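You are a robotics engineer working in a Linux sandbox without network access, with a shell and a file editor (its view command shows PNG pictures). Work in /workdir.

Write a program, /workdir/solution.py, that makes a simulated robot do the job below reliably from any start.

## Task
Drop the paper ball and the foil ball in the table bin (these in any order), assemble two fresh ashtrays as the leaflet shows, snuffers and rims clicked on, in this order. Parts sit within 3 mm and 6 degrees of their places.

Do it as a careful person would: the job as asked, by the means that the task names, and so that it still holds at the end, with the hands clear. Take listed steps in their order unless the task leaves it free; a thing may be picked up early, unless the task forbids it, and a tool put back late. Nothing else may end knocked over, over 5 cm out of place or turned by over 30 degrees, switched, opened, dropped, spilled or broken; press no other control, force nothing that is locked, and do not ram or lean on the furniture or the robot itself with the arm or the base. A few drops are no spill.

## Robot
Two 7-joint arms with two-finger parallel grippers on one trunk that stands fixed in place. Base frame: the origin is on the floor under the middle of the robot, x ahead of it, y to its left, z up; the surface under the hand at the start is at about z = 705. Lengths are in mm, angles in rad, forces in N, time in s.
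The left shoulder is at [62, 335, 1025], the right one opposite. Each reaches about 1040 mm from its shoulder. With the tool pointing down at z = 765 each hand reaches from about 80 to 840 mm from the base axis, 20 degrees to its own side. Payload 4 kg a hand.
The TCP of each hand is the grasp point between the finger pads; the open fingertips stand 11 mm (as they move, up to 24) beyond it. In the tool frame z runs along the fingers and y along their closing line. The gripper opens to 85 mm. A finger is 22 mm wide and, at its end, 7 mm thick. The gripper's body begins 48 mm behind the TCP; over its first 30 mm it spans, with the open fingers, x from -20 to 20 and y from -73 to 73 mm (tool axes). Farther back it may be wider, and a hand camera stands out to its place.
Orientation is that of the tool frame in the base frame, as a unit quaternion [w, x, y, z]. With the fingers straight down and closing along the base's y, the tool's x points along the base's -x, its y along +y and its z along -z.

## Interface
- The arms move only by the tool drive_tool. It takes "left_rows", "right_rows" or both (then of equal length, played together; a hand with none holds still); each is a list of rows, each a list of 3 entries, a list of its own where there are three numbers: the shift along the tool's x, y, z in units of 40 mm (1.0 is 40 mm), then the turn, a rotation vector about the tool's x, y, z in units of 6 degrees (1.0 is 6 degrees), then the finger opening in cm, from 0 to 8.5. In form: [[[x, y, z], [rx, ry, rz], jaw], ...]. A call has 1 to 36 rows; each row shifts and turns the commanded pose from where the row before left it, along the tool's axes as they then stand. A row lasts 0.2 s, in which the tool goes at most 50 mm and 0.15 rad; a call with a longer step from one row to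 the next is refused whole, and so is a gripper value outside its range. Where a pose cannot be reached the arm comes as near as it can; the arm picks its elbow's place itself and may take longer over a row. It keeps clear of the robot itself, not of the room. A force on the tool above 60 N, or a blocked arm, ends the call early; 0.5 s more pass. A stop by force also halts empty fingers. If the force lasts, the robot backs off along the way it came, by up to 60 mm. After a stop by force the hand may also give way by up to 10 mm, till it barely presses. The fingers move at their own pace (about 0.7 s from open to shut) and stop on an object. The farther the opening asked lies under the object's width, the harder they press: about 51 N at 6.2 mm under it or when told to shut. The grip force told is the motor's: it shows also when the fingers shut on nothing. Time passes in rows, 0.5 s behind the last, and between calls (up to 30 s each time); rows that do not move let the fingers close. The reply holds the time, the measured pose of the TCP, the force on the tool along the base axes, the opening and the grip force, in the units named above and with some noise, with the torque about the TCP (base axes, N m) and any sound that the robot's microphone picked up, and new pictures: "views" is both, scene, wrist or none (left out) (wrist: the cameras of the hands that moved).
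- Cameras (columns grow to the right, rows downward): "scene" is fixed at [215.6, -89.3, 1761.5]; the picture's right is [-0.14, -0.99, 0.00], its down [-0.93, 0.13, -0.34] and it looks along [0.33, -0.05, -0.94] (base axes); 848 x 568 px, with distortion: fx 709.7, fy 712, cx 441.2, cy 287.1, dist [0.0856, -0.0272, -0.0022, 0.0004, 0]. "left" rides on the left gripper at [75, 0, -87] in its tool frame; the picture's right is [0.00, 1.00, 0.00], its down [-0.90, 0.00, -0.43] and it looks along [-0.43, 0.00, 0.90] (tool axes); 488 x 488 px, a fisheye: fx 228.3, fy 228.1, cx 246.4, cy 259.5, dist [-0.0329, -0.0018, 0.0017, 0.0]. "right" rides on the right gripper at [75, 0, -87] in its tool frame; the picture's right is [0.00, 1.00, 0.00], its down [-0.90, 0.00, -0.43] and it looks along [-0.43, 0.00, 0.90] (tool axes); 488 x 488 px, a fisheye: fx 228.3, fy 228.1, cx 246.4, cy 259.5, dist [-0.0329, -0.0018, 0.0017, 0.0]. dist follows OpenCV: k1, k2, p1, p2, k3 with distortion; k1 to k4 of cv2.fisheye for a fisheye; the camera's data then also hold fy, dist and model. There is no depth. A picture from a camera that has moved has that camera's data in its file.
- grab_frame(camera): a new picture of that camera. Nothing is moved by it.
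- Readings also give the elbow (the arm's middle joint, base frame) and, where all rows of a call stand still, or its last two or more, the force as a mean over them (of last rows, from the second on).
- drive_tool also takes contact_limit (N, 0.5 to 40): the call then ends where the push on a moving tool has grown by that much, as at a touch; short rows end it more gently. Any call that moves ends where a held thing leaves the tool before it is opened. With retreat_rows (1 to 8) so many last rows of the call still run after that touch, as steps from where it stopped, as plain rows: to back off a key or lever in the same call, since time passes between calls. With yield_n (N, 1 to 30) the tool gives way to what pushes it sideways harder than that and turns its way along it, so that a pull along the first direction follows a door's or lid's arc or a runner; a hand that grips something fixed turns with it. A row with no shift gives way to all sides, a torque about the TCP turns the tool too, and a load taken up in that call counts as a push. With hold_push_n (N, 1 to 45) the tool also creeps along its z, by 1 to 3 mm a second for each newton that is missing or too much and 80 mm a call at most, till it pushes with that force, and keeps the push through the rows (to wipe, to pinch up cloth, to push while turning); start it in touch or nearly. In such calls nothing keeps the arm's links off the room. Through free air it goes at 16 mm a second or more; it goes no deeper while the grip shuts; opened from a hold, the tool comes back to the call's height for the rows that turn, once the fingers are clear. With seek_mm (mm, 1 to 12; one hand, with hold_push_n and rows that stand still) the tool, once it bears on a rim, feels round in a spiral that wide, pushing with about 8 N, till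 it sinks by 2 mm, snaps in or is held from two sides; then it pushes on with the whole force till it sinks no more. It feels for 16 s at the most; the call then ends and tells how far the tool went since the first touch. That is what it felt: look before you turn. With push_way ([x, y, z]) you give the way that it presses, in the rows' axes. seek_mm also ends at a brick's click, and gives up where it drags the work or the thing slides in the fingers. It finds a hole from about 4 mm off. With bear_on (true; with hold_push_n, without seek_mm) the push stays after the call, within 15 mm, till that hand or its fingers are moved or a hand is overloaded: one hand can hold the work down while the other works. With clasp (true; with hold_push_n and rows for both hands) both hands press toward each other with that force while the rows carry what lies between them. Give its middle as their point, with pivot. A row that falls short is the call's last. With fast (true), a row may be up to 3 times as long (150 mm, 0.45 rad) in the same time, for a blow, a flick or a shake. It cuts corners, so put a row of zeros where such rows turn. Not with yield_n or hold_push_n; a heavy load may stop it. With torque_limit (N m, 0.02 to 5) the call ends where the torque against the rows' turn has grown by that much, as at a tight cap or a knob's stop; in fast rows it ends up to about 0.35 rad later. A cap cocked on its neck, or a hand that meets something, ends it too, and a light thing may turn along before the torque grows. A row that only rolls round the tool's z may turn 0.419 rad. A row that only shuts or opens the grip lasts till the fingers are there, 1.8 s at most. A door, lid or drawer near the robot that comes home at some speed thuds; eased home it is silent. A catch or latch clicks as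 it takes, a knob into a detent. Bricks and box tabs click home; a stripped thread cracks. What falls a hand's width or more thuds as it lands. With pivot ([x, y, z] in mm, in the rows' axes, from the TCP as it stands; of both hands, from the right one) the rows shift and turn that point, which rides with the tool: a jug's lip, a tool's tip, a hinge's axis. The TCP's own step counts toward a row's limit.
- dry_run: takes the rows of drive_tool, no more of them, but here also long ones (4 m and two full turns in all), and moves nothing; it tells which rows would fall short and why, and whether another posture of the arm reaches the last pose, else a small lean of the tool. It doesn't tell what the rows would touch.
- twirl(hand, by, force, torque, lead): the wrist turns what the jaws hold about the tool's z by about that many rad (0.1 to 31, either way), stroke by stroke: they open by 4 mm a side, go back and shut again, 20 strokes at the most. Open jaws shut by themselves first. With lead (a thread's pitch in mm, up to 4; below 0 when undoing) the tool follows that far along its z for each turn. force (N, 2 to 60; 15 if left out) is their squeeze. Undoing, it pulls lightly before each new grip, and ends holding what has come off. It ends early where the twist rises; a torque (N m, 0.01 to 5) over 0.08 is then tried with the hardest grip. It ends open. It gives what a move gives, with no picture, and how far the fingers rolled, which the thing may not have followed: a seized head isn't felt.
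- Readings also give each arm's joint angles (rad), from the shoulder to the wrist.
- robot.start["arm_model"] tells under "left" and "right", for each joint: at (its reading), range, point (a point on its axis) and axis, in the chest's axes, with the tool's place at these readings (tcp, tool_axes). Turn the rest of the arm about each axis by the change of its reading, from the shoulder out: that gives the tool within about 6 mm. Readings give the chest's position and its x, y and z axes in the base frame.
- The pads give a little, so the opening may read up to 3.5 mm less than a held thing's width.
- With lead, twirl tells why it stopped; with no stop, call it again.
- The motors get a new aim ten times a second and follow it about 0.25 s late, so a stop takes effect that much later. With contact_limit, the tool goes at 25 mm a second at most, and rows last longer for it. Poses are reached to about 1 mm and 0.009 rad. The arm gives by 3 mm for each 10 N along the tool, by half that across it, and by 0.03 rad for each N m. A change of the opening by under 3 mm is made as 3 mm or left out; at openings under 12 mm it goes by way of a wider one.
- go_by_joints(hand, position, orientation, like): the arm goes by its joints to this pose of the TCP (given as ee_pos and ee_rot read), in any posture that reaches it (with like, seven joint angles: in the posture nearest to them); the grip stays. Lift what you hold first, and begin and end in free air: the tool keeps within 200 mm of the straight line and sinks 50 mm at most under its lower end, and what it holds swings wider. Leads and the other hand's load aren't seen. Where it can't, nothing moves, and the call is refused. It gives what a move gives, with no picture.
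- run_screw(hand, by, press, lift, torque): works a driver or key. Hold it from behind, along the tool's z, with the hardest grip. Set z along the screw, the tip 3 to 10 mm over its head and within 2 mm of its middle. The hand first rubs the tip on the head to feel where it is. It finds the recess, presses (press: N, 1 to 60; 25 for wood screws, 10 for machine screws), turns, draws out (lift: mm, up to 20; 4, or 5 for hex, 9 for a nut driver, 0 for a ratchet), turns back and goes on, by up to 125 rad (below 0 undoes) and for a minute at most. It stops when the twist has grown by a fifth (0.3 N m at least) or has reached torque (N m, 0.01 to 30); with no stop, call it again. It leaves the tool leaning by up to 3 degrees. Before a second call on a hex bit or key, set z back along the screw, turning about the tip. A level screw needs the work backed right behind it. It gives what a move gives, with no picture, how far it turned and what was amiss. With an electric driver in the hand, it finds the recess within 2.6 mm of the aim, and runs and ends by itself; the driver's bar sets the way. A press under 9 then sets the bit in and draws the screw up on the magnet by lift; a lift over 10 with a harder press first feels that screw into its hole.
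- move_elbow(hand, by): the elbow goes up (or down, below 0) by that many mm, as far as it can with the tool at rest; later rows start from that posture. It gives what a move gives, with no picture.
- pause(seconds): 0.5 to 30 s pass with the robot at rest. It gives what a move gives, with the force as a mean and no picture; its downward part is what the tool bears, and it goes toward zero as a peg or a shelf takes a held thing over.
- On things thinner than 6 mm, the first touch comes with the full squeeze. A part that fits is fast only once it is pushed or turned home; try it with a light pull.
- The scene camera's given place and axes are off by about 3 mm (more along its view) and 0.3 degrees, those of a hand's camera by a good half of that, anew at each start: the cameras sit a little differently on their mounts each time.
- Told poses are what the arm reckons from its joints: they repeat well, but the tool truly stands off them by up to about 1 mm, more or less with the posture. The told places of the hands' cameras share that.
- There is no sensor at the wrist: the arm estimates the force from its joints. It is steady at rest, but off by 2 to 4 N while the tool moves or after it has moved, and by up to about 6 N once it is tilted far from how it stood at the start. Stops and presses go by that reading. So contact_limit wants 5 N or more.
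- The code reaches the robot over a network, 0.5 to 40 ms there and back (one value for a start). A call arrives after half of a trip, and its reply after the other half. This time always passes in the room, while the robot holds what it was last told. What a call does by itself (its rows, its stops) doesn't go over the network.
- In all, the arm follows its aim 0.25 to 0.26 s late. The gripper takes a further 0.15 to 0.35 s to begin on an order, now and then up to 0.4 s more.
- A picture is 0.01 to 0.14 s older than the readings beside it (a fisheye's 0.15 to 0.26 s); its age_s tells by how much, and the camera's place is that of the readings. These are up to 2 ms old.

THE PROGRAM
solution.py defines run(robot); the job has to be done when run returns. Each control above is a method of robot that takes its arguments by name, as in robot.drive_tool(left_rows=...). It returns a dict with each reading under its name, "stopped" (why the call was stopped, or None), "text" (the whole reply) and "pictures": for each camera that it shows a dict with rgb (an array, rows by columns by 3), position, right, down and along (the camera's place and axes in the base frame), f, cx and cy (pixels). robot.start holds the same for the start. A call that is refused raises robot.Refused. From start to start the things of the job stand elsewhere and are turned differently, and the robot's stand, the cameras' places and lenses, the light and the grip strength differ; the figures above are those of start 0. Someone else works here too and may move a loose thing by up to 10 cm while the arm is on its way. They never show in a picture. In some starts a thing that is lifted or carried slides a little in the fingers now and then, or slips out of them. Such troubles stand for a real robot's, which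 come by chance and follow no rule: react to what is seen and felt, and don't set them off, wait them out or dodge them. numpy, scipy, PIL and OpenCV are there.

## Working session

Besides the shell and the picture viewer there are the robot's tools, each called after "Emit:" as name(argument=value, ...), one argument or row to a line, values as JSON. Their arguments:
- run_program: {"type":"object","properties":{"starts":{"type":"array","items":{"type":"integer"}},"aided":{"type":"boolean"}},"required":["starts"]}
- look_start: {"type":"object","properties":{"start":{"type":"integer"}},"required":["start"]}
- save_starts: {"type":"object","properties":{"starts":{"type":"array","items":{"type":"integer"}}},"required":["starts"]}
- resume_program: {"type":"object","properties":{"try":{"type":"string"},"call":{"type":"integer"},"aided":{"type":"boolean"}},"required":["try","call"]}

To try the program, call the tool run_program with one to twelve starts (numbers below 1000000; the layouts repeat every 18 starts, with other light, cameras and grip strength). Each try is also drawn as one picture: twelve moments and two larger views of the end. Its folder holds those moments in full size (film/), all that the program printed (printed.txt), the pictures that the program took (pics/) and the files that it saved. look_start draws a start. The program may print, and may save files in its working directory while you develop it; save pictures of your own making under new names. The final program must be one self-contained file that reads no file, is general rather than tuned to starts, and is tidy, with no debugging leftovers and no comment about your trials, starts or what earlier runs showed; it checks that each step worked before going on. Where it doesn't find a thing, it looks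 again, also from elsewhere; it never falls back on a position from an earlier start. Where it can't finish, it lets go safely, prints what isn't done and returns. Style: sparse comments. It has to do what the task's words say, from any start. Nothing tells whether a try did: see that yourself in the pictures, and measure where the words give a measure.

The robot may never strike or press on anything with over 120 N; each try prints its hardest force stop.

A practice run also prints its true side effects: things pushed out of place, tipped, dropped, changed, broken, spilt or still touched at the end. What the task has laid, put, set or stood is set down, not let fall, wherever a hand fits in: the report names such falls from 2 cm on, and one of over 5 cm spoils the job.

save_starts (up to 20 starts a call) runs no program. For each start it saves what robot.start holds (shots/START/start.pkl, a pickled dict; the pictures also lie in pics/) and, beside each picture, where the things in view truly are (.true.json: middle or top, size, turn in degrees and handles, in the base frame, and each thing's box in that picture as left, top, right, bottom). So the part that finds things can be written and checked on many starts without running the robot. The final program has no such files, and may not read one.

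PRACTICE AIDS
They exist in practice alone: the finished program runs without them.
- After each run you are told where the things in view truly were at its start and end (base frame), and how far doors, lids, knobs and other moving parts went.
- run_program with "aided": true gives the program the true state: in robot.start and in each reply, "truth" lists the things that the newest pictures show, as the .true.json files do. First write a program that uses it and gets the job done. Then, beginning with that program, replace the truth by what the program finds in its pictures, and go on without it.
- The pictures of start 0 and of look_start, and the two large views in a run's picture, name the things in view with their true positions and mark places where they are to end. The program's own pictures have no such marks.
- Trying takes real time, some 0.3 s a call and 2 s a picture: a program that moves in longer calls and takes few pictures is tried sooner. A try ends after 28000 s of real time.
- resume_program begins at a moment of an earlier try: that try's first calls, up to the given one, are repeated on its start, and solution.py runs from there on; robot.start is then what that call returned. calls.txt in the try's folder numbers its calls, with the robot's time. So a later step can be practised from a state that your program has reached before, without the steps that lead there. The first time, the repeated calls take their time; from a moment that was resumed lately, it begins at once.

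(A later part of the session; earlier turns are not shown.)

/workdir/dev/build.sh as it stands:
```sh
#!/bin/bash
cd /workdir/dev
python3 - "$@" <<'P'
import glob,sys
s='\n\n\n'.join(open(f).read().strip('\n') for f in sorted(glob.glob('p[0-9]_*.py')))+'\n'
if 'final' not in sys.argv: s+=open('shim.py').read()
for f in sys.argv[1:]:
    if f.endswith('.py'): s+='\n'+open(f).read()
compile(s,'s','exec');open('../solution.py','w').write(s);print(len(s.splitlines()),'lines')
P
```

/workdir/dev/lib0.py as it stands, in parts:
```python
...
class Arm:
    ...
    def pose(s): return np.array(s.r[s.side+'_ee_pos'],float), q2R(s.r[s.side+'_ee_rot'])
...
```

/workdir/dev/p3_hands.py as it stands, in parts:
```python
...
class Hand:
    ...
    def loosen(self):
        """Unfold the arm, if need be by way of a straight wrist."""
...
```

```bash
cd /workdir/dev && cat p4_table.py
```

```text
# ---------------------------------------------------------------- the table

# offset: of the fingers from the axis; tips: their height over the foot; opening, squeeze, width: of the
# jaws before, asked and holding; entry, inside, rest: the foot's height as it meets the work, once it is
# surely led by it, and as it sits; period: of its pattern.
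Part = namedtuple('Part', 'offset tips opening squeeze width entry inside rest period')
PARTS = {
    'dish': Part(41.8, 13, 24, 0, 4.1, SEAT + 7, SEAT + 4.5, SEAT, None),
    'liner': Part(0, 20, 30, 0, 11.9, SEAT + 34, SEAT + 15, SEAT + 4, None),
    'grate': Part(0, 4.5, 40, 12, 20.7, SEAT + 41, SEAT + 27, SEAT + 20, np.pi),
    'snuffer': Part(0, 4, 40, 10, 18.6, SEAT + 41, SEAT + 38.3, SEAT + 35.3, None),
    'rim': Part(36.8, 6, 30, 10, 20.4, SEAT + 52, SEAT + 32.5, SEAT + 29, 2 * np.pi / 3),
}
BALLS = ('foil ball', 'paper ball')
CLICKING = ('snuffer', 'rim')
GOLDEN = ('foil ball', 'snuffer', 'lying snuffer')
YAWS = np.radians(np.arange(0, 360, 10))
LEAN = np.radians(35)  # as far as a low hand can lean toward its camera


def cheapest(options, more):
    """The best of (cost, item) options, counting the further cost more(item) only where it can matter."""
    best = (np.inf, None)
    for cost, item in sorted(options, key=lambda option: option[0]):
        if cost >= best[0]:
            break
        best = min(best, (cost + more(item), item), key=lambda option: option[0])
    return best


def clash(a, b):
    """Whether two findings can't both be true."""
    small, big = sorted((a, b), key=lambda t: t.radius)
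    if small.radius < 20 < big.radius and big.kind != 'bin':
        if small.kind in GOLDEN or small.score > {'tray': 0, 'grate': 0.9, 'rim': 0.9}.get(big.kind, 0.65):
            return False
    return apart(a.middle, b.middle) < 0.8 * (a.radius + b.radius)


class Table:
    """What has been seen on the table, and how a hand gets about over it."""

    def __init__(self):
        self.things, self.tried = [], []
        self.stand = self.felt = self.bounds = None
        self.built = {'left': [], 'right': []}

    def seat(self, side, z=SEAT):
        return at_height(self.stand.rings[side == 'right'].foot, z)

    def stacks(self):
        return [Thing(kind, self.seat(side, PARTS[kind].rest)) for side in self.built for kind in self.built[side]]

    def obstacles(self, skip=None):
        return [o for o in [self.stand, self.felt, self.bounds] + self.things + self.stacks()
                if o and o is not skip]

    def support(self, thing):
        """The height of what lies under a small thing."""
        column = at_height(thing.middle, 0) + UP * np.arange(SEAT + 42, TABLE, -1.0)[:, None]
        gaps = np.min([o.distance(column) for o in self.obstacles(thing) if o is not self.bounds], 0)
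        return column[gaps < 0.1, 2].max(initial=TABLE)

    def settle(self, thing):
        """Correct a small thing's place so that it rests on what is under it, inside any wall round it."""
        self.forget(thing)
        for o in self.things:
            wall, way = o.shape.solid[0][0], at_height(o.foot - thing.middle, 0)
            gap = wall - np.linalg.norm(way)
            if 0 < gap < thing.radius:
                thing = thing.moved(np.eye(3), (thing.radius - gap) * unit(way))
        half = thing.radius if thing.tilt > 45 else thing.height / 2
        self.things.append(thing.moved(np.eye(3), (self.support(thing) + half - thing.middle[2]) * UP))
        return self.things[-1]

    def in_sight(self, thing, view):
        line = np.linspace(thing.middle, view.position, 40)[4:]
        return all(o.distance(line).min() > 6 for o in self.things if o is not thing)

    def crowding(self, poses, bulk, room, skip=None):
        points = np.concatenate([pose.position + bulk[0] @ pose.rot.T for pose in poses])
        wanted = room + np.tile(bulk[1], len(poses))
        total = 0.0
        for o in self.obstacles(skip):
            near, weight = slice(None), 1.0
            if not isinstance(o, Thing):
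                gaps = o.distance(points)
            elif min(apart(o.middle, pose.position) for pose in poses) < 300:
                near, weight = points[:, 2] < o.middle[2] + o.height + 40, 0.3 if o.kind in BALLS else 1.0
                gaps = o.distance(points[near], skip and skip.middle)
            else:
                continue
            total += weight * ((wanted[near] - gaps).max(initial=0) + 6 * min(-gaps.min(initial=0), 2))
        return total

    def choose(self, hand, options, bulk, room, skip=None):
        """The cost and the pose of the best of (cost, pose) options; those like one that failed come dearer."""
        def effort(pose):
            unlike = [apart(pose.position, p.position) / 40 + np.linalg.norm(pose.rot - p.rot) for p in hand.failed]
            return (hand.strain(pose) + 0.3 * abs(hand.angles(pose)[1] - yaw)
                    + sum(8 * max(1 - d, 0) for d in unlike))

        yaw = hand.angles(hand.pose)[1]
        cost, pose = cheapest([(cost + effort(pose), pose) for cost, pose in options],
                              lambda pose: 3 * self.crowding([pose, shifted(pose, 25 * UP)], bulk, room, skip))
        hand.chosen = [pose]
        return cost, pose

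    def travel(self, hand, goal, within=4.0):
        """Go up, across and down to the goal, no higher than needed."""
        bulk, ends = hand.laden(), (hand.pose, goal)
        low = TABLE + 42 - min((bulk[0] @ pose.rot[2]).min() for pose in ends)
        ways = []
        for z in range(0, 160, 12):
            way = [shifted(pose, UP * max(low + z - pose.position[2], 0)) for pose in ends]
            ways.append((0.02 * z + 0.3 * max(map(hand.strain, [*ends, *hand.path(way, 60, 0.4)])), way))
        _, way = cheapest(ways, lambda way: self.crowding(hand.path(way, 30, 0.3), bulk, 10))
        hand.move(*way, goal, within=within)

    def look_down(self, hand, point, height, rots=None):
        """A view from above the point, from that height over the table if there is room."""
        if not hand.load:
            hand.jaw = 85.0
        options = [(cost + 0.06 * lift, Pose(at_height(point, TABLE + height + lift) - rot @ CAMERA, rot))
                   for cost, rot in rots or attitudes(hand, point) for lift in (0, 10, 20, 35, 50, 70, 95)]
        self.travel(hand, self.choose(hand, options, hand.laden(), 10)[1])
        return hand.look()

    def remember(self, thing):
        rivals = [t for t in self.things if clash(t, thing)]
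        known = any(t.kind == thing.kind and apart(t.foot, thing.foot) < 12 and 1.5 > t.score > thing.score + 0.25
                    for t in rivals)
        if known or any(clash(t, thing) for t in self.stacks()):
            return
        if all(t.kind == thing.kind or t.radius < 20 or thing.radius > 20 and t.score < thing.score for t in rivals):
            self.things = [t for t in self.things if t not in rivals] + [thing]

    def expect(self, thing):
        """Note where a thing should be, so that it is looked for there first."""
        self.things.append(Thing(thing.kind, thing.foot, thing.axis, score=2.0))

    def forget(self, thing):
        self.things = [t for t in self.things if t is not thing]

    def note(self, view):
        """Remember all that the view shows."""
        centre, half = at_height(view.position, TABLE + 14), 0.8 * (view.position[2] - TABLE)
        self.felt = Felt(view)
        self.things = [t for t in self.things if t.kind not in BALLS or apart(t.middle, centre) > 50]
        for kind in ('bin', 'bowl', 'tray', 'dish', 'liner', 'grate', 'rim'):
            for thing in find_round(view, kind, centre, half):
                if apart(thing.middle, centre) < half + thing.radius / 2:
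                    self.remember(thing)
        for thing in self.small_things(view, centre, half):
            if apart(thing.middle, centre) < half:
                self.remember(thing)

    def small_things(self, view, centre, half):
        if not self.stacks():
            return find_paper(view, centre, half)[::-1] + find_gold(view, centre, half)
        found = find_gold(view, centre, half, foil=False)
        for side, built in self.built.items():
            if built[-1:] == ['grate']:
                seat = self.seat(side, SEAT + 28)
                found = [t for t in found if apart(t.middle, seat) > 52] + find_gold(view, seat, 36, foil=False)
        return found

    def reachable(self, hand, kinds):
        """The things of these kinds that the hand gets to without coming near the other hand."""
        return [t for t in self.things if t.kind in kinds and apart(t.foot, hand.shoulder) < 960
                and hand.sign * (self.stand.middle[1] - t.foot[1]) < (220 if t.kind in BALLS else 110)]

    def best(self, hand, kinds):
        def merit(t):
            score = t.score - 0.1 * sum(apart(t.middle, p) < 12 for p in self.tried if t.kind != 'bin')
            if t.kind == 'paper ball':
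                return score - 0.2 + 0.5 * any(o.kind == 'tray' and apart(o.foot, t.foot) < 52 for o in self.things)
            return score

        return max((t for t in self.reachable(hand, kinds) if merit(t) > 0.5), key=merit, default=None)

    def locate(self, hand, kinds, height=185):
        """Find a thing of these kinds; give it with a close view from above."""
        spots = [self.stand.middle + [x, y * hand.sign, 0] for x in (-80, 40, 160, 260)
                 for y in (-190, -50, 90, 240, 390)]
        spots = [spot for spot in spots if apart(spot, hand.shoulder) < 960]
        start, examined = hand.pose.position, []
        for _ in range(45):
            guess = self.best(hand, kinds)
            doubtful = [t.middle for t in self.reachable(hand, GOLDEN if kinds[0] in GOLDEN else kinds)
                        if all(apart(t.middle, p) > 15 for p in examined)]
            if guess:
                view = self.look_down(hand, guess.middle, height)
                self.forget(guess)
                self.note(view)
                thing = self.best(hand, kinds)
                if thing and apart(thing.middle, guess.middle) < 15:
                    self.tried.append(thing.middle)
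                    return thing, view
            elif spots:
                spots.sort(key=lambda spot: apart(spot, start))
                self.note(self.look_down(hand, spots.pop(0), 250))
            elif doubtful:
                examined.append(min(doubtful, key=lambda spot: apart(spot, start)))
                self.note(self.look_down(hand, examined[-1], 170))
            else:
                self.tried = []
        raise Stuck('the %s was not found' % kinds[0])

    def landmark(self, side):
        built = self.built[side]
        return ('rim', SEAT + 28) if 'rim' in built else ('seated dish' if built else 'ring', SEAT)

    def see_stand(self, view):
        """Find the stand by its rings, or by what sits in them."""
        def sightings(side):
            kind, z = self.landmark(side)
            found = find_round(view, kind, view.position, 0.9 * (view.position[2] - TABLE), z)
            if self.stand:
                found.append(fit([view], Thing(kind, self.seat(side, z)), (10, 10, 1), 0.005))
            return [t for t in found if t.score > 0.5]

        angle, play = (self.stand.angle, 0.6) if self.stand else (-np.pi / 2, np.pi / 2)
        pairs = [Stand((a.foot + b.foot) / 2, bearing(b.foot - a.foot), a.score + b.score)
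                 for a, b in product(*map(sightings, self.built)) if abs(apart(a.foot, b.foot) - RING_PITCH) < 4]
        pairs = [stand for stand in pairs if abs(wrap(stand.angle - angle)) < play]
        if pairs:
            self.stand = max(pairs, key=lambda stand: stand.score)
        return bool(pairs)

    def find_stand(self, hand):
        last = self.stand or Stand([480, 0], -np.pi / 2)
        rots = [(cost + 10 * abs(rot[:, 0] @ heading(last.angle)), rot) for cost, rot in attitudes(hand, last.middle)]
        for x, y in ((0, 0), (0, 90), (-80, 0), (80, 0), (0, -90), (-60, 180), (60, -160)):
            if self.see_stand(self.look_down(hand, last.middle + [x, y * hand.sign, 0], 260, rots)):
                return
        raise Stuck('the stand was not found')

    def tune_camera(self, hand):
        for _ in range(3):
            ahead = hand.azimuth(self.stand.middle)
            views = []
            for yaw, height in ((ahead - 2.0, 175), (ahead, 215), (ahead + 2.0, 175)):
                views.append(self.look_down(hand, self.stand.middle + 40 * heading(yaw), height, [(0, attitude(yaw))]))
            mount, stand = calibrate(views, self.stand)
            if stand.score > 0.8 and np.abs(mount[:3]).max() < 8:
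                hand.mount, self.stand = mount, stand
                return
            self.find_stand(hand)

    def survey(self, hand, x, y, height=290):
        self.note(self.look_down(hand, self.stand.middle + [x, y, 0], height))

    def park(self, hand):
        y = self.stand.middle[1] if self.stand else 0
        self.travel(hand, Pose(np.array([400, y + 420 * hand.sign, 900.0]), attitude(0.0)))


def attitudes(hand, point):
    """(cost, rotation) of a hand that points down, or leans so as to reach farther."""
    across = np.cross(heading(hand.azimuth(point)), UP)
    return [(8 * lean, attitude(yaw, across * lean)) for yaw in YAWS for lean in (0, 0.15, 0.3, 0.45, 0.7)]
```

```bash
cd /workdir/dev && cat > x_t.py <<'E'
def run(robot):
    robot.start['pictures']=robot.grab_frame(camera='right')['pictures']
    h=Hand(robot,'right');print(h.joints,h.pose.position)
    u=h.unfold
    def un():
        r=u();print(r,h.joints,h.pose.position);return r
    h.unfold=un;h.loosen();print(h.joints,h.pose.position)
E
./build.sh final x_t.py; cat p1_shapes.py
```

```text
1532 lines
"""Bin the two balls, then build two ashtrays on the stand as the leaflet shows."""
from collections import namedtuple
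from contextlib import suppress
from copy import copy
from itertools import product

import cv2
import numpy as np
from scipy.optimize import least_squares
from scipy.spatial.transform import Rotation

TABLE = 705.0
BOARD = TABLE + 8
SEAT = TABLE + 16
RING_PITCH = 112.0
UP = np.array([0.0, 0.0, 1.0])

# Round things. outer, bore: (radius, height) corners of the outline;
# solid: (inner radius, outer radius, top) of the tubes that a hand must miss.
Shape = namedtuple('Shape', 'colour foot outer bore solid')
BALL = [(12.8 * np.cos(a), 11.5 + 11.8 * np.sin(a)) for a in np.linspace(-1.35, 1.35, 9)]
SHAPES = {
    'dish': Shape('steel', BOARD, [(44.2, 1), (44.3, 34)], [], [(41, 44, 34), (0, 44, 4)]),
    'liner': Shape('black', BOARD, [(36.4, 16)], [(5.7, 37)], [(36, 40, 16), (0, 40, 3), (0, 6, 37)]),
    'grate': Shape('steel', BOARD, [(40.2, 1.5), (40.2, 3)], [], [(0, 40, 3), (0, 11, 14)]),
    'snuffer': Shape('brass', BOARD, [(9.8, 18)], [], [(0, 9.8, 18)]),
    'lying snuffer': Shape('gold', TABLE, [(9.8, 0), (9.8, 18)], [], [(0, 9.8, 18)]),
    'rim': Shape('steel', BOARD, [(47.6, 0), (47.6, 13)], [(28.4, 15)], [(27.5, 47.5, 15)]),
    'ring': Shape('brass', SEAT, [(49.5, 7)], [(44.9, 6)], [(44.5, 49.5, 7)]),
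    'seated dish': Shape('steel', SEAT, [(44.2, 8), (44.2, 34)], [], [(41, 44, 34)]),
    'post': Shape('black', SEAT + 34, [(6.2, 0), (6, 7)], [], [(0, 6, 7)]),
    'bin': Shape('dark', TABLE, [(53, 100)], [], [(0, 56, 100)]),
    'tray': Shape('steel', TABLE, [(60, 2), (62.5, 24)], [], [(58, 62.5, 24), (0, 60, 4)]),
    'bowl': Shape('steel', TABLE, [(74, 2), (77.5, 38)], [], [(72, 77.5, 38), (0, 74, 4)]),
    'foil ball': Shape('gold', TABLE + 2, BALL, [], [(0, 13, 23)]),
    'paper ball': Shape('steel', TABLE + 2, BALL, [], [(0, 13, 23)]),
}


def unit(v):
    return v / (np.linalg.norm(v, axis=-1, keepdims=True) + 1e-12)


def turn(rotvec):
    return Rotation.from_rotvec(rotvec).as_matrix()


def swing(a, b):
    """The least rotation that takes direction a to direction b."""
    n = np.cross(a, b)
    if np.linalg.norm(n) < 1e-9:
        n = np.cross(a, [0.6, 0.64, 0.48]) * 1e-9
    return turn(unit(n) * np.arctan2(np.linalg.norm(n), np.dot(a, b)))


def heading(angle):
    return np.stack([np.cos(angle), np.sin(angle), np.zeros_like(angle)], -1)


def circle(n):
    return heading(np.arange(n) * 2 * np.pi / n)


def bearing(v):
    return np.arctan2(v[1], v[0])


def wrap(angle, period=2 * np.pi):
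    return (angle + period / 2) % period - period / 2


def apart(a, b):
    return np.linalg.norm(np.asarray(a)[..., :2] - np.asarray(b)[..., :2], axis=-1)


def degrees_between(a, b):
    return np.degrees(np.arccos(np.clip(np.dot(a, b), -1, 1)))


def at_height(p, z):
    return np.array([p[0], p[1], z], float)


def ramp(x, low, high):
    return np.clip((x - low) / (high - low), 0, 1)


class Thing:
    """A round thing: the middle of its foot, its axis, and the way to a notch or hole that marks its turn."""

    def __init__(self, kind, foot, axis=UP, score=0.0, mark=np.zeros(3)):
        self.kind, self.shape, self.score, self.mark = kind, SHAPES[kind], score, mark
        self.foot, self.axis = np.array(foot, float), unit(np.array(axis, float))
        self.radius = max(s[1] for s in self.shape.solid)
        self.height = max(s[2] for s in self.shape.solid)
        self.frame = swing(UP, self.axis)
        self.middle = self.foot + self.axis * self.height / 2
        self.tilt = degrees_between(self.axis, UP)

    def place(self, local):
        return self.foot + local @ self.frame.T

    def moved(self, rot, shift):
        return Thing(self.kind, rot @ self.foot + shift, rot @ self.axis, self.score, rot @ self.mark)

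    def distance(self, points, origin=None):
        """From the points to the thing. Seen from an origin, all that lies beyond a wall counts as solid."""
        d = points - self.foot
        z = d @ self.axis
        r = np.sqrt(np.maximum((d * d).sum(-1) - z * z, 0))
        gaps = []
        for r0, r1, top in self.shape.solid:
            side = np.maximum(r - r1, r0 - r) if r0 else r - r1
            if origin is not None:
                side = r0 - r if apart(origin, self.middle) < r0 else r - r1
            gaps.append(corner_gap(side, np.maximum(z - top, -z)))
        return np.min(gaps, 0)

    def hull(self, n=24):
        around = circle(n)
        return np.concatenate([around * r + UP * z for r, z in self.shape.outer])

    def cage(self):
        return self.place(np.concatenate([circle(24) * self.radius * k + UP * z
                                          for k in (0.3, 0.65, 1) for z in (0, self.height)]))


class Stand:
    """The stand; angle points along it, from the left ring to the right one."""

    def __init__(self, centre, angle, score=0.0):
        self.middle, self.angle, self.score = at_height(centre, SEAT), angle, score
        self.rings = [Thing('ring', self.middle + k * RING_PITCH / 2 * heading(angle)) for k in (-1, 1)]

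    def distance(self, points):
        d = (points - self.middle) @ turn(UP * self.angle)
        plate = corner_gap(corner_gap(np.abs(d[..., 0]) - 113, np.abs(d[..., 1]) - 57), d[..., 2])
        return np.min([plate] + [ring.distance(points) for ring in self.rings], 0)


class Bounds:
    """The room that the hands keep to: before the leaning leaflet, and near the work to either side."""

    def __init__(self, back, middle):
        self.back, self.middle = back, middle

    def distance(self, points):
        x, y, z = np.moveaxis(points, -1, 0)
        return np.minimum(self.back + 0.15 * (z - TABLE) - x, 600 - np.abs(y - self.middle))


def corner_gap(a, b):
    return np.hypot(np.maximum(a, 0), np.maximum(b, 0)) + np.minimum(np.maximum(a, b), 0)


def tip_reach(opening):
    return float(np.interp(opening, [0, 20, 30, 45, 65, 85], [23.7, 23.8, 23.2, 21.5, 17.4, 11]))


def hand_blocks(opening):
    """The hand in its tool frame, as blocks between two rectangles (x0, x1, y0, y1, z); the pads first."""
    e, h = tip_reach(opening), opening / 2
    finger = [((-11, 11, h, h + 7.5, e), (-11, 11, h, h + 7.5, e - 38)),
              ((-9, 9, h + 7, h + 12, e - 7), (-11, 11, h + 7, h + 13, e - 38)),
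              ((-14, 14, h, h + 14, e - 38), (-14, 14, h, h + 29, e - 45)),
              ((-14, 14, h + 18, h + 29, e - 45), (-14, 14, 55, 66 + h / 5, -63 - h / 3)),
              ((-19, 19, h, h + 12, e - 48), (-20, 20, 6, 20, -80))]
    blocks = [[(x0, x1, s * y0, s * y1, z) for x0, x1, y0, y1, z in b] for b in finger for s in (1, -1)]
    return blocks + [((-20, 20, -25, 25, -48), (-20, 20, -42, 42, -80)),
                     ((-32, 32, -38, 38, -96), (-40, 40, -40, 40, -180)),
                     ((-45, 45, -45, 45, -180), (-45, 45, -45, 45, -310)),
                     ((-57, -33, -17, 17, -80), (-57, -33, -17, 17, -120)),
                     ((62, 84, -16, 16, -80), (72, 97, -16, 16, -104)),
                     ((35, 78, -46, 46, -145), (35, 78, -46, 46, -178))]


def block_points(block, spacing):
    a, b = np.array(block, float)
    sizes = (a[1] - a[0], abs(a[3] - a[2]), np.abs(a - b).max())
    u, v, w = (g.ravel() for g in np.meshgrid(*[np.linspace(0, 1, 2 + int(s / spacing)) for s in sizes]))
    r = a + w[:, None] * (b - a)
    return np.stack([r[:, 0] + u * (r[:, 1] - r[:, 0]), r[:, 2] + v * (r[:, 3] - r[:, 2]), -r[:, 4]], 1)
```

Emit:
resume_program(
  try="017_start89",
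  call=360,
)

```text
start 89: the program ran to its end; ended at 551 s after 3 calls; force stops 0; side effects: none; picture: runs/019_start89/film.png
truly, at the start (base frame, mm): paper ball middle [751.0, -42.0, 720.0], turned -61.0 degrees; table bin middle [729.0, -235.0, 755.0], turned -92.0 degrees; foil ball middle [777.0, -87.0, 720.0], turned -61.0 degrees; ashtray stand middle [557.0, -52.0, 716.0], turned -88.0 degrees; steel dish middle [474.0, 140.0, 730.0], turned 86.0 degrees; black liner middle [605.0, 137.0, 731.0], turned 154.0 degrees; steel grate middle [642.0, 289.0, 720.0], turned -88.0 degrees; steel dish middle [490.0, -252.0, 730.0], turned -90.0 degrees; black liner middle [608.0, -252.0, 731.0], turned -90.0 degrees; steel grate middle [608.0, -384.0, 720.0], turned -90.0 degrees; brass snuffer middle [583.0, 214.0, 722.0], turned -176.0 degrees; notched rim middle [454.0, 351.0, 718.0], turned 149.0 degrees; brass snuffer middle [506.0, -340.0, 722.0], turned 53.0 degrees; notched rim middle [493.0, -439.0, 720.0], turned -1.0 degrees; green parts board middle [536.0, 222.0, 709.0], turned -89.0 degrees; green parts board middle [548.0, -318.0, 709.0], turned -90.0 degrees
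truly, at the end (base frame, mm): paper ball middle [734.0, -230.0, 720.0], turned -56.0 degrees; table bin middle [729.0, -235.0, 755.0], turned -92.0 degrees; foil ball middle [748.0, -256.0, 721.0], turned 76.0 degrees; ashtray stand middle [557.0, -52.0, 716.0], turned -88.0 degrees; steel dish middle [555.0, 3.0, 738.0], turned -13.0 degrees; black liner middle [555.0, 3.0, 743.0], turned 74.0 degrees; steel grate middle [554.0, 3.0, 748.0], turned 93.0 degrees; steel dish middle [560.0, -107.0, 738.0], turned 20.0 degrees; black liner middle [560.0, -107.0, 743.0], turned 0.0 degrees; steel grate middle [560.0, -107.0, 748.0], turned -88.0 degrees; brass snuffer middle [583.0, 214.0, 722.0], turned -176.0 degrees; notched rim middle [454.0, 351.0, 718.0], turned 149.0 degrees; brass snuffer middle [611.0, -331.0, 722.0], turned 92.0 degrees; notched rim middle [513.0, -225.0, 720.0], turned 0.0 degrees; green parts board middle [536.0, 222.0, 709.0], turned -89.0 degrees; green parts board middle [548.0, -318.0, 709.0], turned -90.0 degrees
[0.415, 0.956, 0.745, 1.552, 2.382, -0.939, -2.208] [ 593.4 -330.5  765.3]
True [-0.365, 0.105, -0.262, 1.913, 0.031, 1.131, 0.087] [ 380.2 -370.3  999.3]
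[-0.365, 0.105, -0.262, 1.913, 0.031, 1.131, 0.087] [ 380.2 -370.3  999.3]
```

```bash
cd /workdir && ls runs | tail -5 && sed -n '355,375p' runs/017_start89/calls.txt | cut -c1-260; cat runs/017_start89/printed.txt | tail -5; cat runs/019_start89/calls.txt | tail -5 | cut -c1-260
```

```text
017_start89
017_start91
017_start97
018_start89
019_start89
355 532.6 s grab_frame
356 534.5 s drive_tool
357 535.2 s drive_tool
358 537.3 s drive_tool
359 539.0 s drive_tool
360 539.8 s drive_tool
361 541.9 s drive_tool
362 543.1 s drive_tool
363 543.9 s drive_tool
364 545.0 s drive_tool
365 546.1 s drive_tool
366 546.9 s drive_tool
367 549.5 s drive_tool
368 550.2 s drive_tool
369 551.0 s drive_tool
370 554.2 s drive_tool
371 555.6 s drive_tool
372 556.3 s drive_tool
373 558.8 s drive_tool
Stopped, as the right arm finds no working posture. Not done: the right snuffer, the left snuffer, the right rim, the left rim.
90 M foil ball was missed; 386 DROP rim; 387 M x; 421 upside; 443 upside
359 539.0 s drive_tool
360 539.8 s drive_tool
361 539.8 s grab_frame
362 541.5 s drive_tool
363 550.7 s go_by_joints
```

```bash
cd /workdir/dev && cat p2_vision.py
```

```text
# ---------------------------------------------------------------- pictures

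def white_of(rgb):
    pixels = cv2.blur(rgb, (5, 5)).reshape(-1, 3).astype(np.float32)
    pixels = pixels[pixels.max(1) < 245]
    return np.median(pixels[pixels[:, 2] >= np.percentile(pixels[:, 2], 92)], 0)


def yellowness(c):
    warm = (c[..., 0] + c[..., 1]) / 2
    return (warm - c[..., 2]) / (warm + c[..., 2] + 0.06)


def greenness(c):
    return (c[..., 1] - c[..., 0]) / (c[..., 1] + c[..., 0] + 0.06)


def tint(c):
    return np.hypot(yellowness(c), greenness(c))


def likeness(c, colour):
    """0 to 1: how well white-balanced colours c match a material."""
    if colour in ('brass', 'gold'):
        return ramp(yellowness(c), 0.24, 0.34)
    if colour == 'dark':
        return 1 - ramp(c[..., 1], 0.1, 0.14)
    if colour == 'felt':
        return ramp(greenness(c), 0.06, 0.12) * ramp(-yellowness(c), -0.2, -0.1)
    if colour == 'steel':
        return (1 - ramp(tint(c), 0.065, 0.115)) * ramp(c[..., 2], 0.22, 0.34)
    return (1 - ramp(tint(c + 0.04), 0.06, 0.1)) * (1 - ramp(c[..., 1], 0.38, 0.56))


def contrast(c, kind):
    """A value that falls outward across the outline of a thing of that kind."""
    colour = SHAPES[kind].colour
    if colour == 'brass':
        return (c[..., 0] + c[..., 1]) / 2 - 0.8 * c[..., 2]
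    if colour == 'gold':
        return np.minimum(yellowness(c), 0.42) + 0.15 * (c[..., 0] - 1.4 * c[..., 2])
    if colour == 'steel':
        return c[..., 2]
    if colour == 'dark':
        return -np.minimum(c[..., 1], 0.25)
    return -0.3 * np.log(np.minimum(c.mean(-1), 0.32) + 0.03)


class View:
    """A white-balanced picture of a hand camera, with the hand and its load masked."""

    def __init__(self, picture, white, mount, pose, opening):
        self.picture = picture
        image = picture['rgb'].astype(np.float32) / white
        light = image.mean(-1, keepdims=True)
        self.image = light + cv2.GaussianBlur(image - light, (0, 0), 1.0)
        self.remount(mount)
        v, u = np.indices(image.shape[:2])
        self.clear = (np.hypot(u - picture['cx'], v - picture['cy']) < min(u.shape) / 2 - 8).astype(np.uint8)
        for block in hand_blocks(opening)[:11]:
            self.hide(pose.position + block_points(block, 15) @ pose.rot.T)
        self.past_fingers = self.clear.copy()

    def hide(self, points):
        hull = cv2.convexHull(self.project(points).round().astype(np.int32))
        cv2.fillConvexPoly(self.clear, hull, 0)
        cv2.polylines(self.clear, [hull], True, 0, 6)

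    def remount(self, mount):
        told = np.array([self.picture[k] for k in ('right', 'down', 'along')], float)
        self.position = np.array(self.picture['position'], float) + mount[:3] @ told
        self.axes = turn(mount[3:]) @ told

    def from_hand(self, pose):
        """The view in the frame of the hand, with its load in sight."""
        view = copy(self)
        view.clear = self.past_fingers
        view.position, view.axes = (self.position - pose.position) @ pose.rot, self.axes @ pose.rot
        return view

    def project(self, points):
        pic, k = self.picture, self.picture['dist']
        x, y, z = np.moveaxis((points - self.position) @ self.axes.T, -1, 0)
        r = np.hypot(x, y) + 1e-9
        t = np.arctan2(r, z)
        s = t * (1 + t * t * (k[0] + t * t * (k[1] + t * t * (k[2] + t * t * k[3])))) / r
        return np.stack([pic['cx'] + pic['f'] * x * s, pic['cy'] + pic.get('fy', pic['f']) * y * s], -1)

    def pixels(self, uv):
        """Colours at a 2-D array of picture points, and whether the view there is free."""
        uv = np.ascontiguousarray(uv, np.float32)
        return (np.maximum(cv2.remap(self.image, uv, None, cv2.INTER_CUBIC), 0),
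                cv2.remap(self.clear, uv, None, cv2.INTER_NEAREST) > 0)

    def sample(self, points):
        return self.pixels(self.project(points))

    def plan(self, centre, half, step):
        """The level plane through centre as a map: its points, colours and free mask."""
        g = np.arange(-int(half / step), int(half / step) + 1) * step
        points = centre + np.stack(np.broadcast_arrays(g[:, None], g[None, :], 0.0), -1)
        return (points,) + self.sample(points)

    def polar(self, thing, radii, height, n=72):
        around = circle(n)
        return self.sample(thing.place(np.array(radii, float)[:, None, None] * around + UP * height))

    def share(self, thing, radii, height, colour):
        colours, free = self.polar(thing, radii, height)
        return likeness(colours, colour)[free].mean() if free.any() else 0.0


def outline(view, thing):
    """Points of the thing (own frame) on its outline in the view, with their outward picture normals."""
    n = 96 if thing.radius > 20 else 40
    corners = thing.hull(n)
    uv = view.project(thing.place(corners))
    order = cv2.convexHull(uv.astype(np.float32), returnPoints=False)[:, 0]
    order = np.append(order, order[0])
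    run = np.append(0, np.cumsum(np.linalg.norm(np.diff(uv[order], axis=0), axis=1)))
    marks = np.linspace(0, run[-1], n, endpoint=False)
    loops = [(np.stack([np.interp(marks, run, c) for c in corners[order].T], 1), 1)]
    if thing.shape.bore:
        eye = (view.position - thing.foot) @ thing.frame
        r, z = np.array(thing.shape.bore, float).T
        around = circle(64 if r[0] > 20 else 24)
        k = np.argmin((r - (around @ eye)[:, None]) / np.maximum(eye[2] - z, 1), 1)
        loops.append((around * r[k, None] + UP * z[k, None], -1))
    normals = []
    for points, sense in loops:
        uv = view.project(thing.place(points))
        normal = unit(np.roll(uv, -1, 0) - np.roll(uv, 1, 0))[:, ::-1] * [1, -1]
        normals.append(normal * sense * np.sign((normal * (uv - uv.mean(0))).sum()))
    return np.concatenate([p for p, _ in loops]), np.concatenate(normals)


def find_edges(view, thing, window):
    """Edges near the outline: own-frame points, normals, picture points, and how many were in free view."""
    local, normal = outline(view, thing)
    uv = view.project(thing.place(local))
    offsets = np.arange(-window - 2, window + 2.1, 0.5)
    line = uv[:, None] + offsets[None, :, None] * normal[:, None]
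    tangent = normal[:, None, ::-1] * [1, -1]
    strips = [view.pixels(line + k * tangent) for k in (-1.2, 0, 1.2)]
    value = contrast(np.mean([s[0] for s in strips], 0), thing.kind)
    value = cv2.GaussianBlur(value, (7, 1), 1.2)
    fall = np.where(strips[1][1][:, 2:-2], value[:, :-4] - value[:, 4:], 0)
    offsets = offsets[2:-2]
    peak = (fall[:, 1:-1] >= fall[:, :-2]) & (fall[:, 1:-1] > fall[:, 2:]) & (fall[:, 1:-1] > 0.03)
    merit = np.sqrt(np.abs(fall[:, 1:-1])) * peak * np.exp(-0.5 * (offsets[1:-1] / window) ** 2)
    i, k = np.arange(len(uv)), merit.argmax(1) + 1
    a, b, c = fall[i, k - 1], fall[i, k], fall[i, k + 1]
    shift = offsets[k] + 0.25 * (c - a) / np.maximum(2 * b - a - c, 1e-6)
    free = view.pixels(uv[None])[1][0]
    good = free & peak.any(1)
    return local[good], normal[good], (uv + shift[:, None] * normal)[good], max(free.sum(), 0.6 * len(uv))


def fit(views, start, slack=(10, 10, 5), lean=0.15, windows=(6, 4, 2.5, 2), guess=None):
    """Fit the thing's outline to the views. slack (mm) and lean (rad) tie it to start."""
    spread = np.array([*slack, *np.broadcast_to(lean, 2)], float)

    def posed(q):
        rot = turn(start.frame[:, :2] @ q[3:])
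        return rot, start.middle + q[:3] - rot @ start.middle

    q = np.zeros(5)
    if guess:
        q = np.append(guess.middle - start.middle, np.cross(start.axis, guess.axis) @ start.frame[:, :2])
    score = 0.0
    for window in windows:
        rot, shift = posed(q)
        thing = start.moved(rot, shift)
        edges = [find_edges(v, thing, window) for v in views]
        if sum(len(e[0]) for e in edges) < 10:
            return Thing(start.kind, start.foot, start.axis, 0.0, start.mark)
        points = [(thing.place(e[0]) - shift) @ rot for e in edges]

        def misses(q):
            rot, shift = posed(q)
            return np.concatenate([((v.project(p @ rot.T + shift) - e[2]) * e[1]).sum(1)
                                   for v, p, e in zip(views, points, edges)])

        miss = misses(q)
        slope = np.stack([(misses(q + d) - miss) / d.sum() for d in np.diag([0.05] * 3 + [1e-3] * 2)], 1)
        step = np.zeros(5)
        for _ in range(5):
            weight = 1 / (1 + ((miss + slope @ step) / (0.25 * window)) ** 2)
            step = -np.linalg.solve(slope.T @ (slope * weight[:, None]) + np.diag(spread ** -2),
                                    slope.T @ (weight * miss) + q / spread ** 2)
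        q = q + step
        score = (np.abs(miss + slope @ step) < 0.9).sum() / sum(e[3] for e in edges)
    thing = start.moved(*posed(q))
    thing.score = score
    return thing


def calibrate(views, stand):
    """The hand camera's offset on its mount, from views of the stand's rings from several sides."""
    spread = np.array([2, 2, 3, 0.003, 0.003, 0.003])

    def apply(q):
        for view in views:
            view.remount(q[:6] * spread)
        return Stand(q[6:8], q[8])

    def misses(q, edges):
        now = apply(q).rings
        return np.concatenate([((v.project(now[i].place(e[0])) - e[2]) * e[1]).sum(1)
                               for v, i, e in edges] + [q[:6] * 0.4] * 25)

    q = np.concatenate([np.zeros(6), stand.middle[:2], [stand.angle]])
    edges = [(v, i, find_edges(v, fit([v], r, (5, 5, 3), 0.01, (8, 5, 3, 2)), 2))
             for v in views for i, r in enumerate(stand.rings)]
    q = least_squares(misses, q, args=(edges,), loss='soft_l1', f_scale=0.5).x
    return q[:6] * spread, Stand(q[6:8], q[8], np.mean(np.abs(misses(q, edges)) < 0.9))


def peaks(score, floor, spacing, most):
    top = cv2.dilate(score, np.ones((spacing, spacing), np.uint8))
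    i, j = np.nonzero((score >= top) & (score > floor))
    return [(i[k], j[k]) for k in np.argsort(-score[i, j])[:most]]


def disc_mean(values, inner, outer):
    g = np.arange(-int(outer), int(outer) + 1)
    r = np.hypot(g[:, None], g[None, :])
    kernel = ((r >= inner) & (r <= outer)).astype(np.float32)
    return cv2.filter2D(values.astype(np.float32), -1, kernel / kernel.sum(), borderType=cv2.BORDER_CONSTANT)


def roundness(value, free, radius):
    """How much of a circle of that radius (in map cells) runs along an outward fall of value."""
    value = cv2.GaussianBlur(value, (0, 0), 1.0)
    slopes = np.gradient(value)
    size = np.hypot(*slopes) + 0.008
    g = np.arange(-int(radius) - 3, int(radius) + 4, dtype=np.float32)
    ways = np.meshgrid(g, g, indexing='ij')
    r = np.hypot(*ways) + 1e-6
    band = np.exp(-0.5 * ((r - radius) / 0.8) ** 2)
    return -sum(cv2.filter2D(s * free / size, -1, band * w / r / band.sum(), borderType=cv2.BORDER_CONSTANT)
                for s, w in zip(slopes, ways))


def hole_pattern(view, grate):
    """How plainly the grate's two circles of holes show, and the way along its line of four holes."""
    waves = []
    for radius, count in ((19, 8), (30.7, 14)):
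        colours, free = view.polar(grate, [radius - 1.5, radius, radius + 1.5], 2.5, 168)
        value, free = np.log(colours[..., 2].mean(0) + 0.1), free.all(0)
        if free.mean() < 0.3:
            return 0.0, grate.mark
        phase = np.exp(1j * count * np.arange(168) * 2 * np.pi / 168)
        waves.append(-((value - value[free].mean()) * phase)[free].mean())
    angles = np.radians(np.arange(-90, 90, 0.25))
    match = [(w * np.exp(-1j * n * angles)).real for w, n in zip(waves, (8, 14))]
    best = np.argmax(match[0] / (abs(waves[0]) + 1e-6) + match[1] / (abs(waves[1]) + 1e-6))
    return min(m[best] for m in match), grate.frame @ heading(angles[best])


def notch_pattern(view, rim):
    """How plainly the rim's three notches show, and the way to one of them."""
    colours, free = view.polar(rim, np.arange(31.0, 44.1, 2.0), 14.5, 720)
    free = free.all(0)
    if free.mean() < 0.3:
        return 0.0, rim.mark
    value = np.log(np.tile(colours.mean(-1), 3) + 0.1)
    fine = np.abs(cv2.GaussianBlur(value, (7, 1), 1.5) - cv2.GaussianBlur(value, (31, 1), 6))
    busy = cv2.blur(np.sqrt(fine.mean(0, keepdims=True)), (31, 1))[0, 720:1440]
    busy = (busy - np.median(busy[free])) * free
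    score = busy.reshape(3, 240).sum(0) / np.maximum(free.reshape(3, 240).sum(0), 1.5)
    steps = np.arange(240)
    weight = np.maximum(score - 0.5 * score.max(), 0) * (np.abs(wrap(steps - score.argmax(), 240)) < 30)
    return score.max(), rim.frame @ heading(np.angle((weight * np.exp(2j * np.pi * steps / 240)).sum()) / 3)


def read_mark(view, thing):
    """Read the turn of a grate or rim from the view, where it shows."""
    if thing.kind in ('grate', 'rim'):
        plain, mark = hole_pattern(view, thing) if thing.kind == 'grate' else notch_pattern(view, thing)
        if plain > 0.025:
            thing.mark = mark
    return thing


def looks_right(view, thing):
    """0 to 1: how well the surface inside the outline fits the kind."""
    kind, top = thing.kind, thing.shape.outer[-1]
    if kind == 'ring':
        colours, free = view.polar(thing, [47.2], 7)
        return ramp(yellowness(colours), 0.15, 0.25)[free].mean() if free.any() else 0.0
    if kind == 'grate':
        return view.share(thing, [25, 37], 3, 'steel') * ramp(hole_pattern(view, thing)[0], 0.02, 0.07)
    if kind == 'rim':
        return (view.share(thing, [32, 37, 42], 14, 'steel') * ramp(notch_pattern(view, thing)[0], 0.01, 0.03)
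                * (1.15 - 0.3 * view.share(thing, [8, 16, 22], 14, 'steel')))
    if kind == 'seated dish':
        return ramp(view.share(thing, [42], 34, 'steel'), 0.2, 0.6)
    return view.share(thing, np.linspace(0.15, 0.85, 8) * top[0], top[1], thing.shape.colour) ** 2


def find_round(view, kind, centre, half, foot=None, most=3):
    shape = SHAPES[kind]
    foot = shape.foot if foot is None else foot
    (radius, top), step = shape.outer[-1], 2.0
    points, colours, free = view.plan(at_height(centre, foot + top), half + radius, step)
    score = roundness(contrast(colours, kind), free, radius / step)
    inner = shape.bore[0][0] / step if shape.bore else 0
    filled = disc_mean(likeness(colours, shape.colour) * free, inner, radius / step)
    score *= ramp(filled, 0.05, 0.25) if kind in ('ring', 'seated dish') else ramp(filled, 0.3, 0.7)
    found = []
    for i, j in peaks(score, 0.25, 21, most + 3) + [(len(score) // 2,) * 2]:
        start = Thing(kind, at_height(points[i, j], foot))
        level = kind not in ('dish', 'liner', 'grate', 'rim')
        thing = fit([view], start, (10, 10, 1 if level else 3), 0.005 if level else 0.08)
        thing.score *= looks_right(view, thing)
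        if thing.score > 0.45 and all(apart(thing.foot, t.foot) > radius for t in found):
            found.append(thing)
    return sorted(found, key=lambda t: -t.score)[:most]


def stripes(value, weight):
    """How much a map is striped (0 to 1), and the bearing along which the stripes run."""
    gx, gy = np.gradient(cv2.GaussianBlur(value, (0, 0), 1.2))
    slope = gx + 1j * gy
    total = (weight * slope ** 2 / (np.abs(slope) + 1e-6) ** 0.5).sum()
    return abs(total) / ((weight * np.abs(slope) ** 1.5).sum() + 1e-9), np.angle(-total) / 2


def around_cells(values, radius, n):
    """For each cell of the map, the values of n cells round it."""
    return np.stack([np.roll(values, np.round(-radius * way[:2]).astype(int), (0, 1)) for way in circle(n)])


def gold_thing(view, point, foil):
    """Tell whether a small golden blob is an upright snuffer, a lying one or, if that may be, the foil ball."""
    ray = (point - view.position) / (point - view.position)[2]

    def fitted(kind, foot, axis=UP):
        return fit([view], Thing(kind, foot, axis), (6, 6, 0.1), 0.002, (5, 3, 2))

    cap = fitted('snuffer', point + 8 * ray - 18 * UP)
    hole, face = (np.median(view.polar(cap, r, 18, 24)[0][..., 0]) for r in ([1, 2, 3], [7.5, 8.5]))
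    if hole < 0.65 * face and cap.score > 0.75:
        return cap
    points, colours, free = view.plan(point, 9, 0.5)
    striped, angle = stripes(np.log(colours.mean(-1) + 0.1), free * (apart(points, point) < 6.5))
    ball = fitted('foil ball', point - 11.5 * UP)
    deep = np.percentile(yellowness(colours)[apart(points, point) < 9], 80)
    if foil and 2 * (deep - 0.63) + view.share(ball, [11], 11.5, 'gold') - 0.75 > max(striped - 0.6, 0):
        return ball
    return fitted('lying snuffer', point - 9 * heading(angle), heading(angle))


def find_gold(view, centre, half, foil=True):
    points, colours, free = view.plan(centre, half + 20, 1.5)
    gold = ramp(yellowness(colours), 0.28, 0.38)
    glints = cv2.morphologyEx(gold, cv2.MORPH_CLOSE, np.ones((9, 9))) * (colours[..., 0] > 0.8)
    gold = np.maximum(gold, glints)
    inside = around_cells(disc_mean(gold * free, 0, 2), 4.6, 8)
    beyond = np.sort(around_cells(disc_mean(np.maximum(gold, ~free), 0, 1.5), 14, 16), 0)
    score = (inside.min(0) + inside.mean(0)) / 2 + 0.1 * disc_mean(gold, 0, 10) - beyond[-5:].mean(0)
    found = []
    for i, j in peaks(score, 0.35, 15, 5):
        found.append(gold_thing(view, points[i, j], foil))
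        found[-1].score = 0.5 + score[i, j] / 2
    return [t for t in found if apart(t.middle, centre) < half]


def upside_down(view, snuffer):
    """Whether a standing snuffer, seen from above, shows the wide bore of its foot."""
    snuffer = fit([view], snuffer, (6, 6, 15), 0.002, (4, 2.5, 2))
    bore, face = np.log(view.polar(snuffer, [6.2, 8], 18, 48)[0][..., 0] + 0.02)
    return np.median(np.abs(bore - face)) > 0.16


def narrow_bore(view, snuffer):
    """Higher where the end of a lying snuffer that faces the view is its top; nan if it is hidden."""
    snuffer = fit([view], snuffer, (3, 3, 1), 0.05, (4, 2.5, 2))
    if snuffer.score < 0.35 or view.share(snuffer, [2, 4, 6], 18, 'gold') < 0.75:
        return np.nan
    colours = view.polar(snuffer, np.arange(3, 9.1, 0.5), 18, 48)[0]
    edges = np.abs(np.diff(np.log(colours.mean(-1) + 0.1), axis=0)).mean(1) + 1e-6
    red, green, _ = np.log(colours[3:8] + 0.01).mean((0, 1))  # a bore in brass looks redder than its face
    return 0.05 * np.log(edges[1:5].mean() / edges[7:11].mean()) + green - red


def find_paper(view, centre, half, least=0.3):
    """Pale, crumpled blobs with a sharp round outline."""
    points, colours, free = view.plan(centre, half + 20, 1.0)
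    light = np.log(colours.mean(-1) + 0.1)
    gx, gy = np.gradient(cv2.GaussianBlur(light, (0, 0), 0.9) - cv2.GaussianBlur(light, (0, 0), 3))
    grain = (gx + 1j * gy) ** 2 / (gx * gx + gy * gy + 0.005 ** 2)
    grain = around_cells(disc_mean(grain.real, 0, 3) + 1j * disc_mean(grain.imag, 0, 3), 13, 12)
    arcs = (grain * np.exp(-4j * np.pi * np.arange(12) / 12)[:, None, None]).real
    (xx, xy), (_, yy) = np.gradient(gx), np.gradient(gy)
    crumple = np.log(np.abs(np.abs(xx + yy) - np.hypot(xx - yy, 2 * xy)) + 0.001)
    pale = likeness(colours, 'steel') * free
    stands_out = disc_mean(crumple, 0, 9) - disc_mean(crumple, 17, 24) + 0.6 * (1 - disc_mean(pale, 17, 24))
    pale = ramp(disc_mean(pale, 0, 11), 0.6, 0.9)
    score, middle = 2.5 * np.sort(arcs, 0)[:8].mean(0) * pale, disc_mean(crumple, 0, 15) + pale
    found = []
    for i, j in peaks(score * (stands_out > 0.3), least, 21, 8):
        near = apart(points, points[i, j]) < 14
        foot = points[near][middle[near].argmax()] - 11.5 * UP
        found.append(Thing('paper ball', foot, score=score[i, j] * ramp(stands_out[i, j], 0.2, 0.8)))
    return [t for t in found if t.score > least]


def shows_in_bin(view, tub, kind):
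    points, colours, _ = view.plan(tub.foot + 15 * UP, 60, 1.0)
    value = colours[..., 0] - colours[..., 2]
    if kind == 'paper ball':
        value = colours[..., 2] * (cv2.dilate(cv2.blur(value, (3, 3)), np.ones((9, 9))) < 0.1)
    blob = disc_mean(value, 0, 9)[apart(points, tub.foot) < 43]
    return blob.max() > 1.6 * np.median(blob) + 0.012


class Felt:
    """The green boards as one view shows them."""

    def __init__(self, view):
        self.points, colours, free = view.plan(at_height(view.position, BOARD), 220, 2.0)
        felt = cv2.medianBlur(((likeness(colours, 'felt') > 0.3) & free).astype(np.uint8), 5)
        for patch in cv2.findContours(felt, cv2.RETR_EXTERNAL, cv2.CHAIN_APPROX_SIMPLE)[0]:
            if cv2.contourArea(patch) < 150:
                cv2.drawContours(felt, [patch], -1, 0, -1)
        felt = cv2.morphologyEx(felt, cv2.MORPH_CLOSE, np.ones((19, 19), np.uint8))
        self.inside, self.outside = (2 * np.minimum(cv2.distanceTransform(m, cv2.DIST_L2, 5), 250)
                                     for m in (felt, 1 - felt))

    def free_spots(self, radius):
        """Places with room for a thing of that radius, and some to spare."""
        return self.points[::8, ::8][self.inside[::8, ::8] > np.clip(0.7 * self.inside.max(), radius, radius + 25)]

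    def distance(self, points):
        cells = np.clip(np.round((points - self.points[0, 0]) / 2).astype(int), 0, len(self.points) - 1)
        return corner_gap(self.outside[cells[..., 0], cells[..., 1]] - 6, points[..., 2] - BOARD)
```

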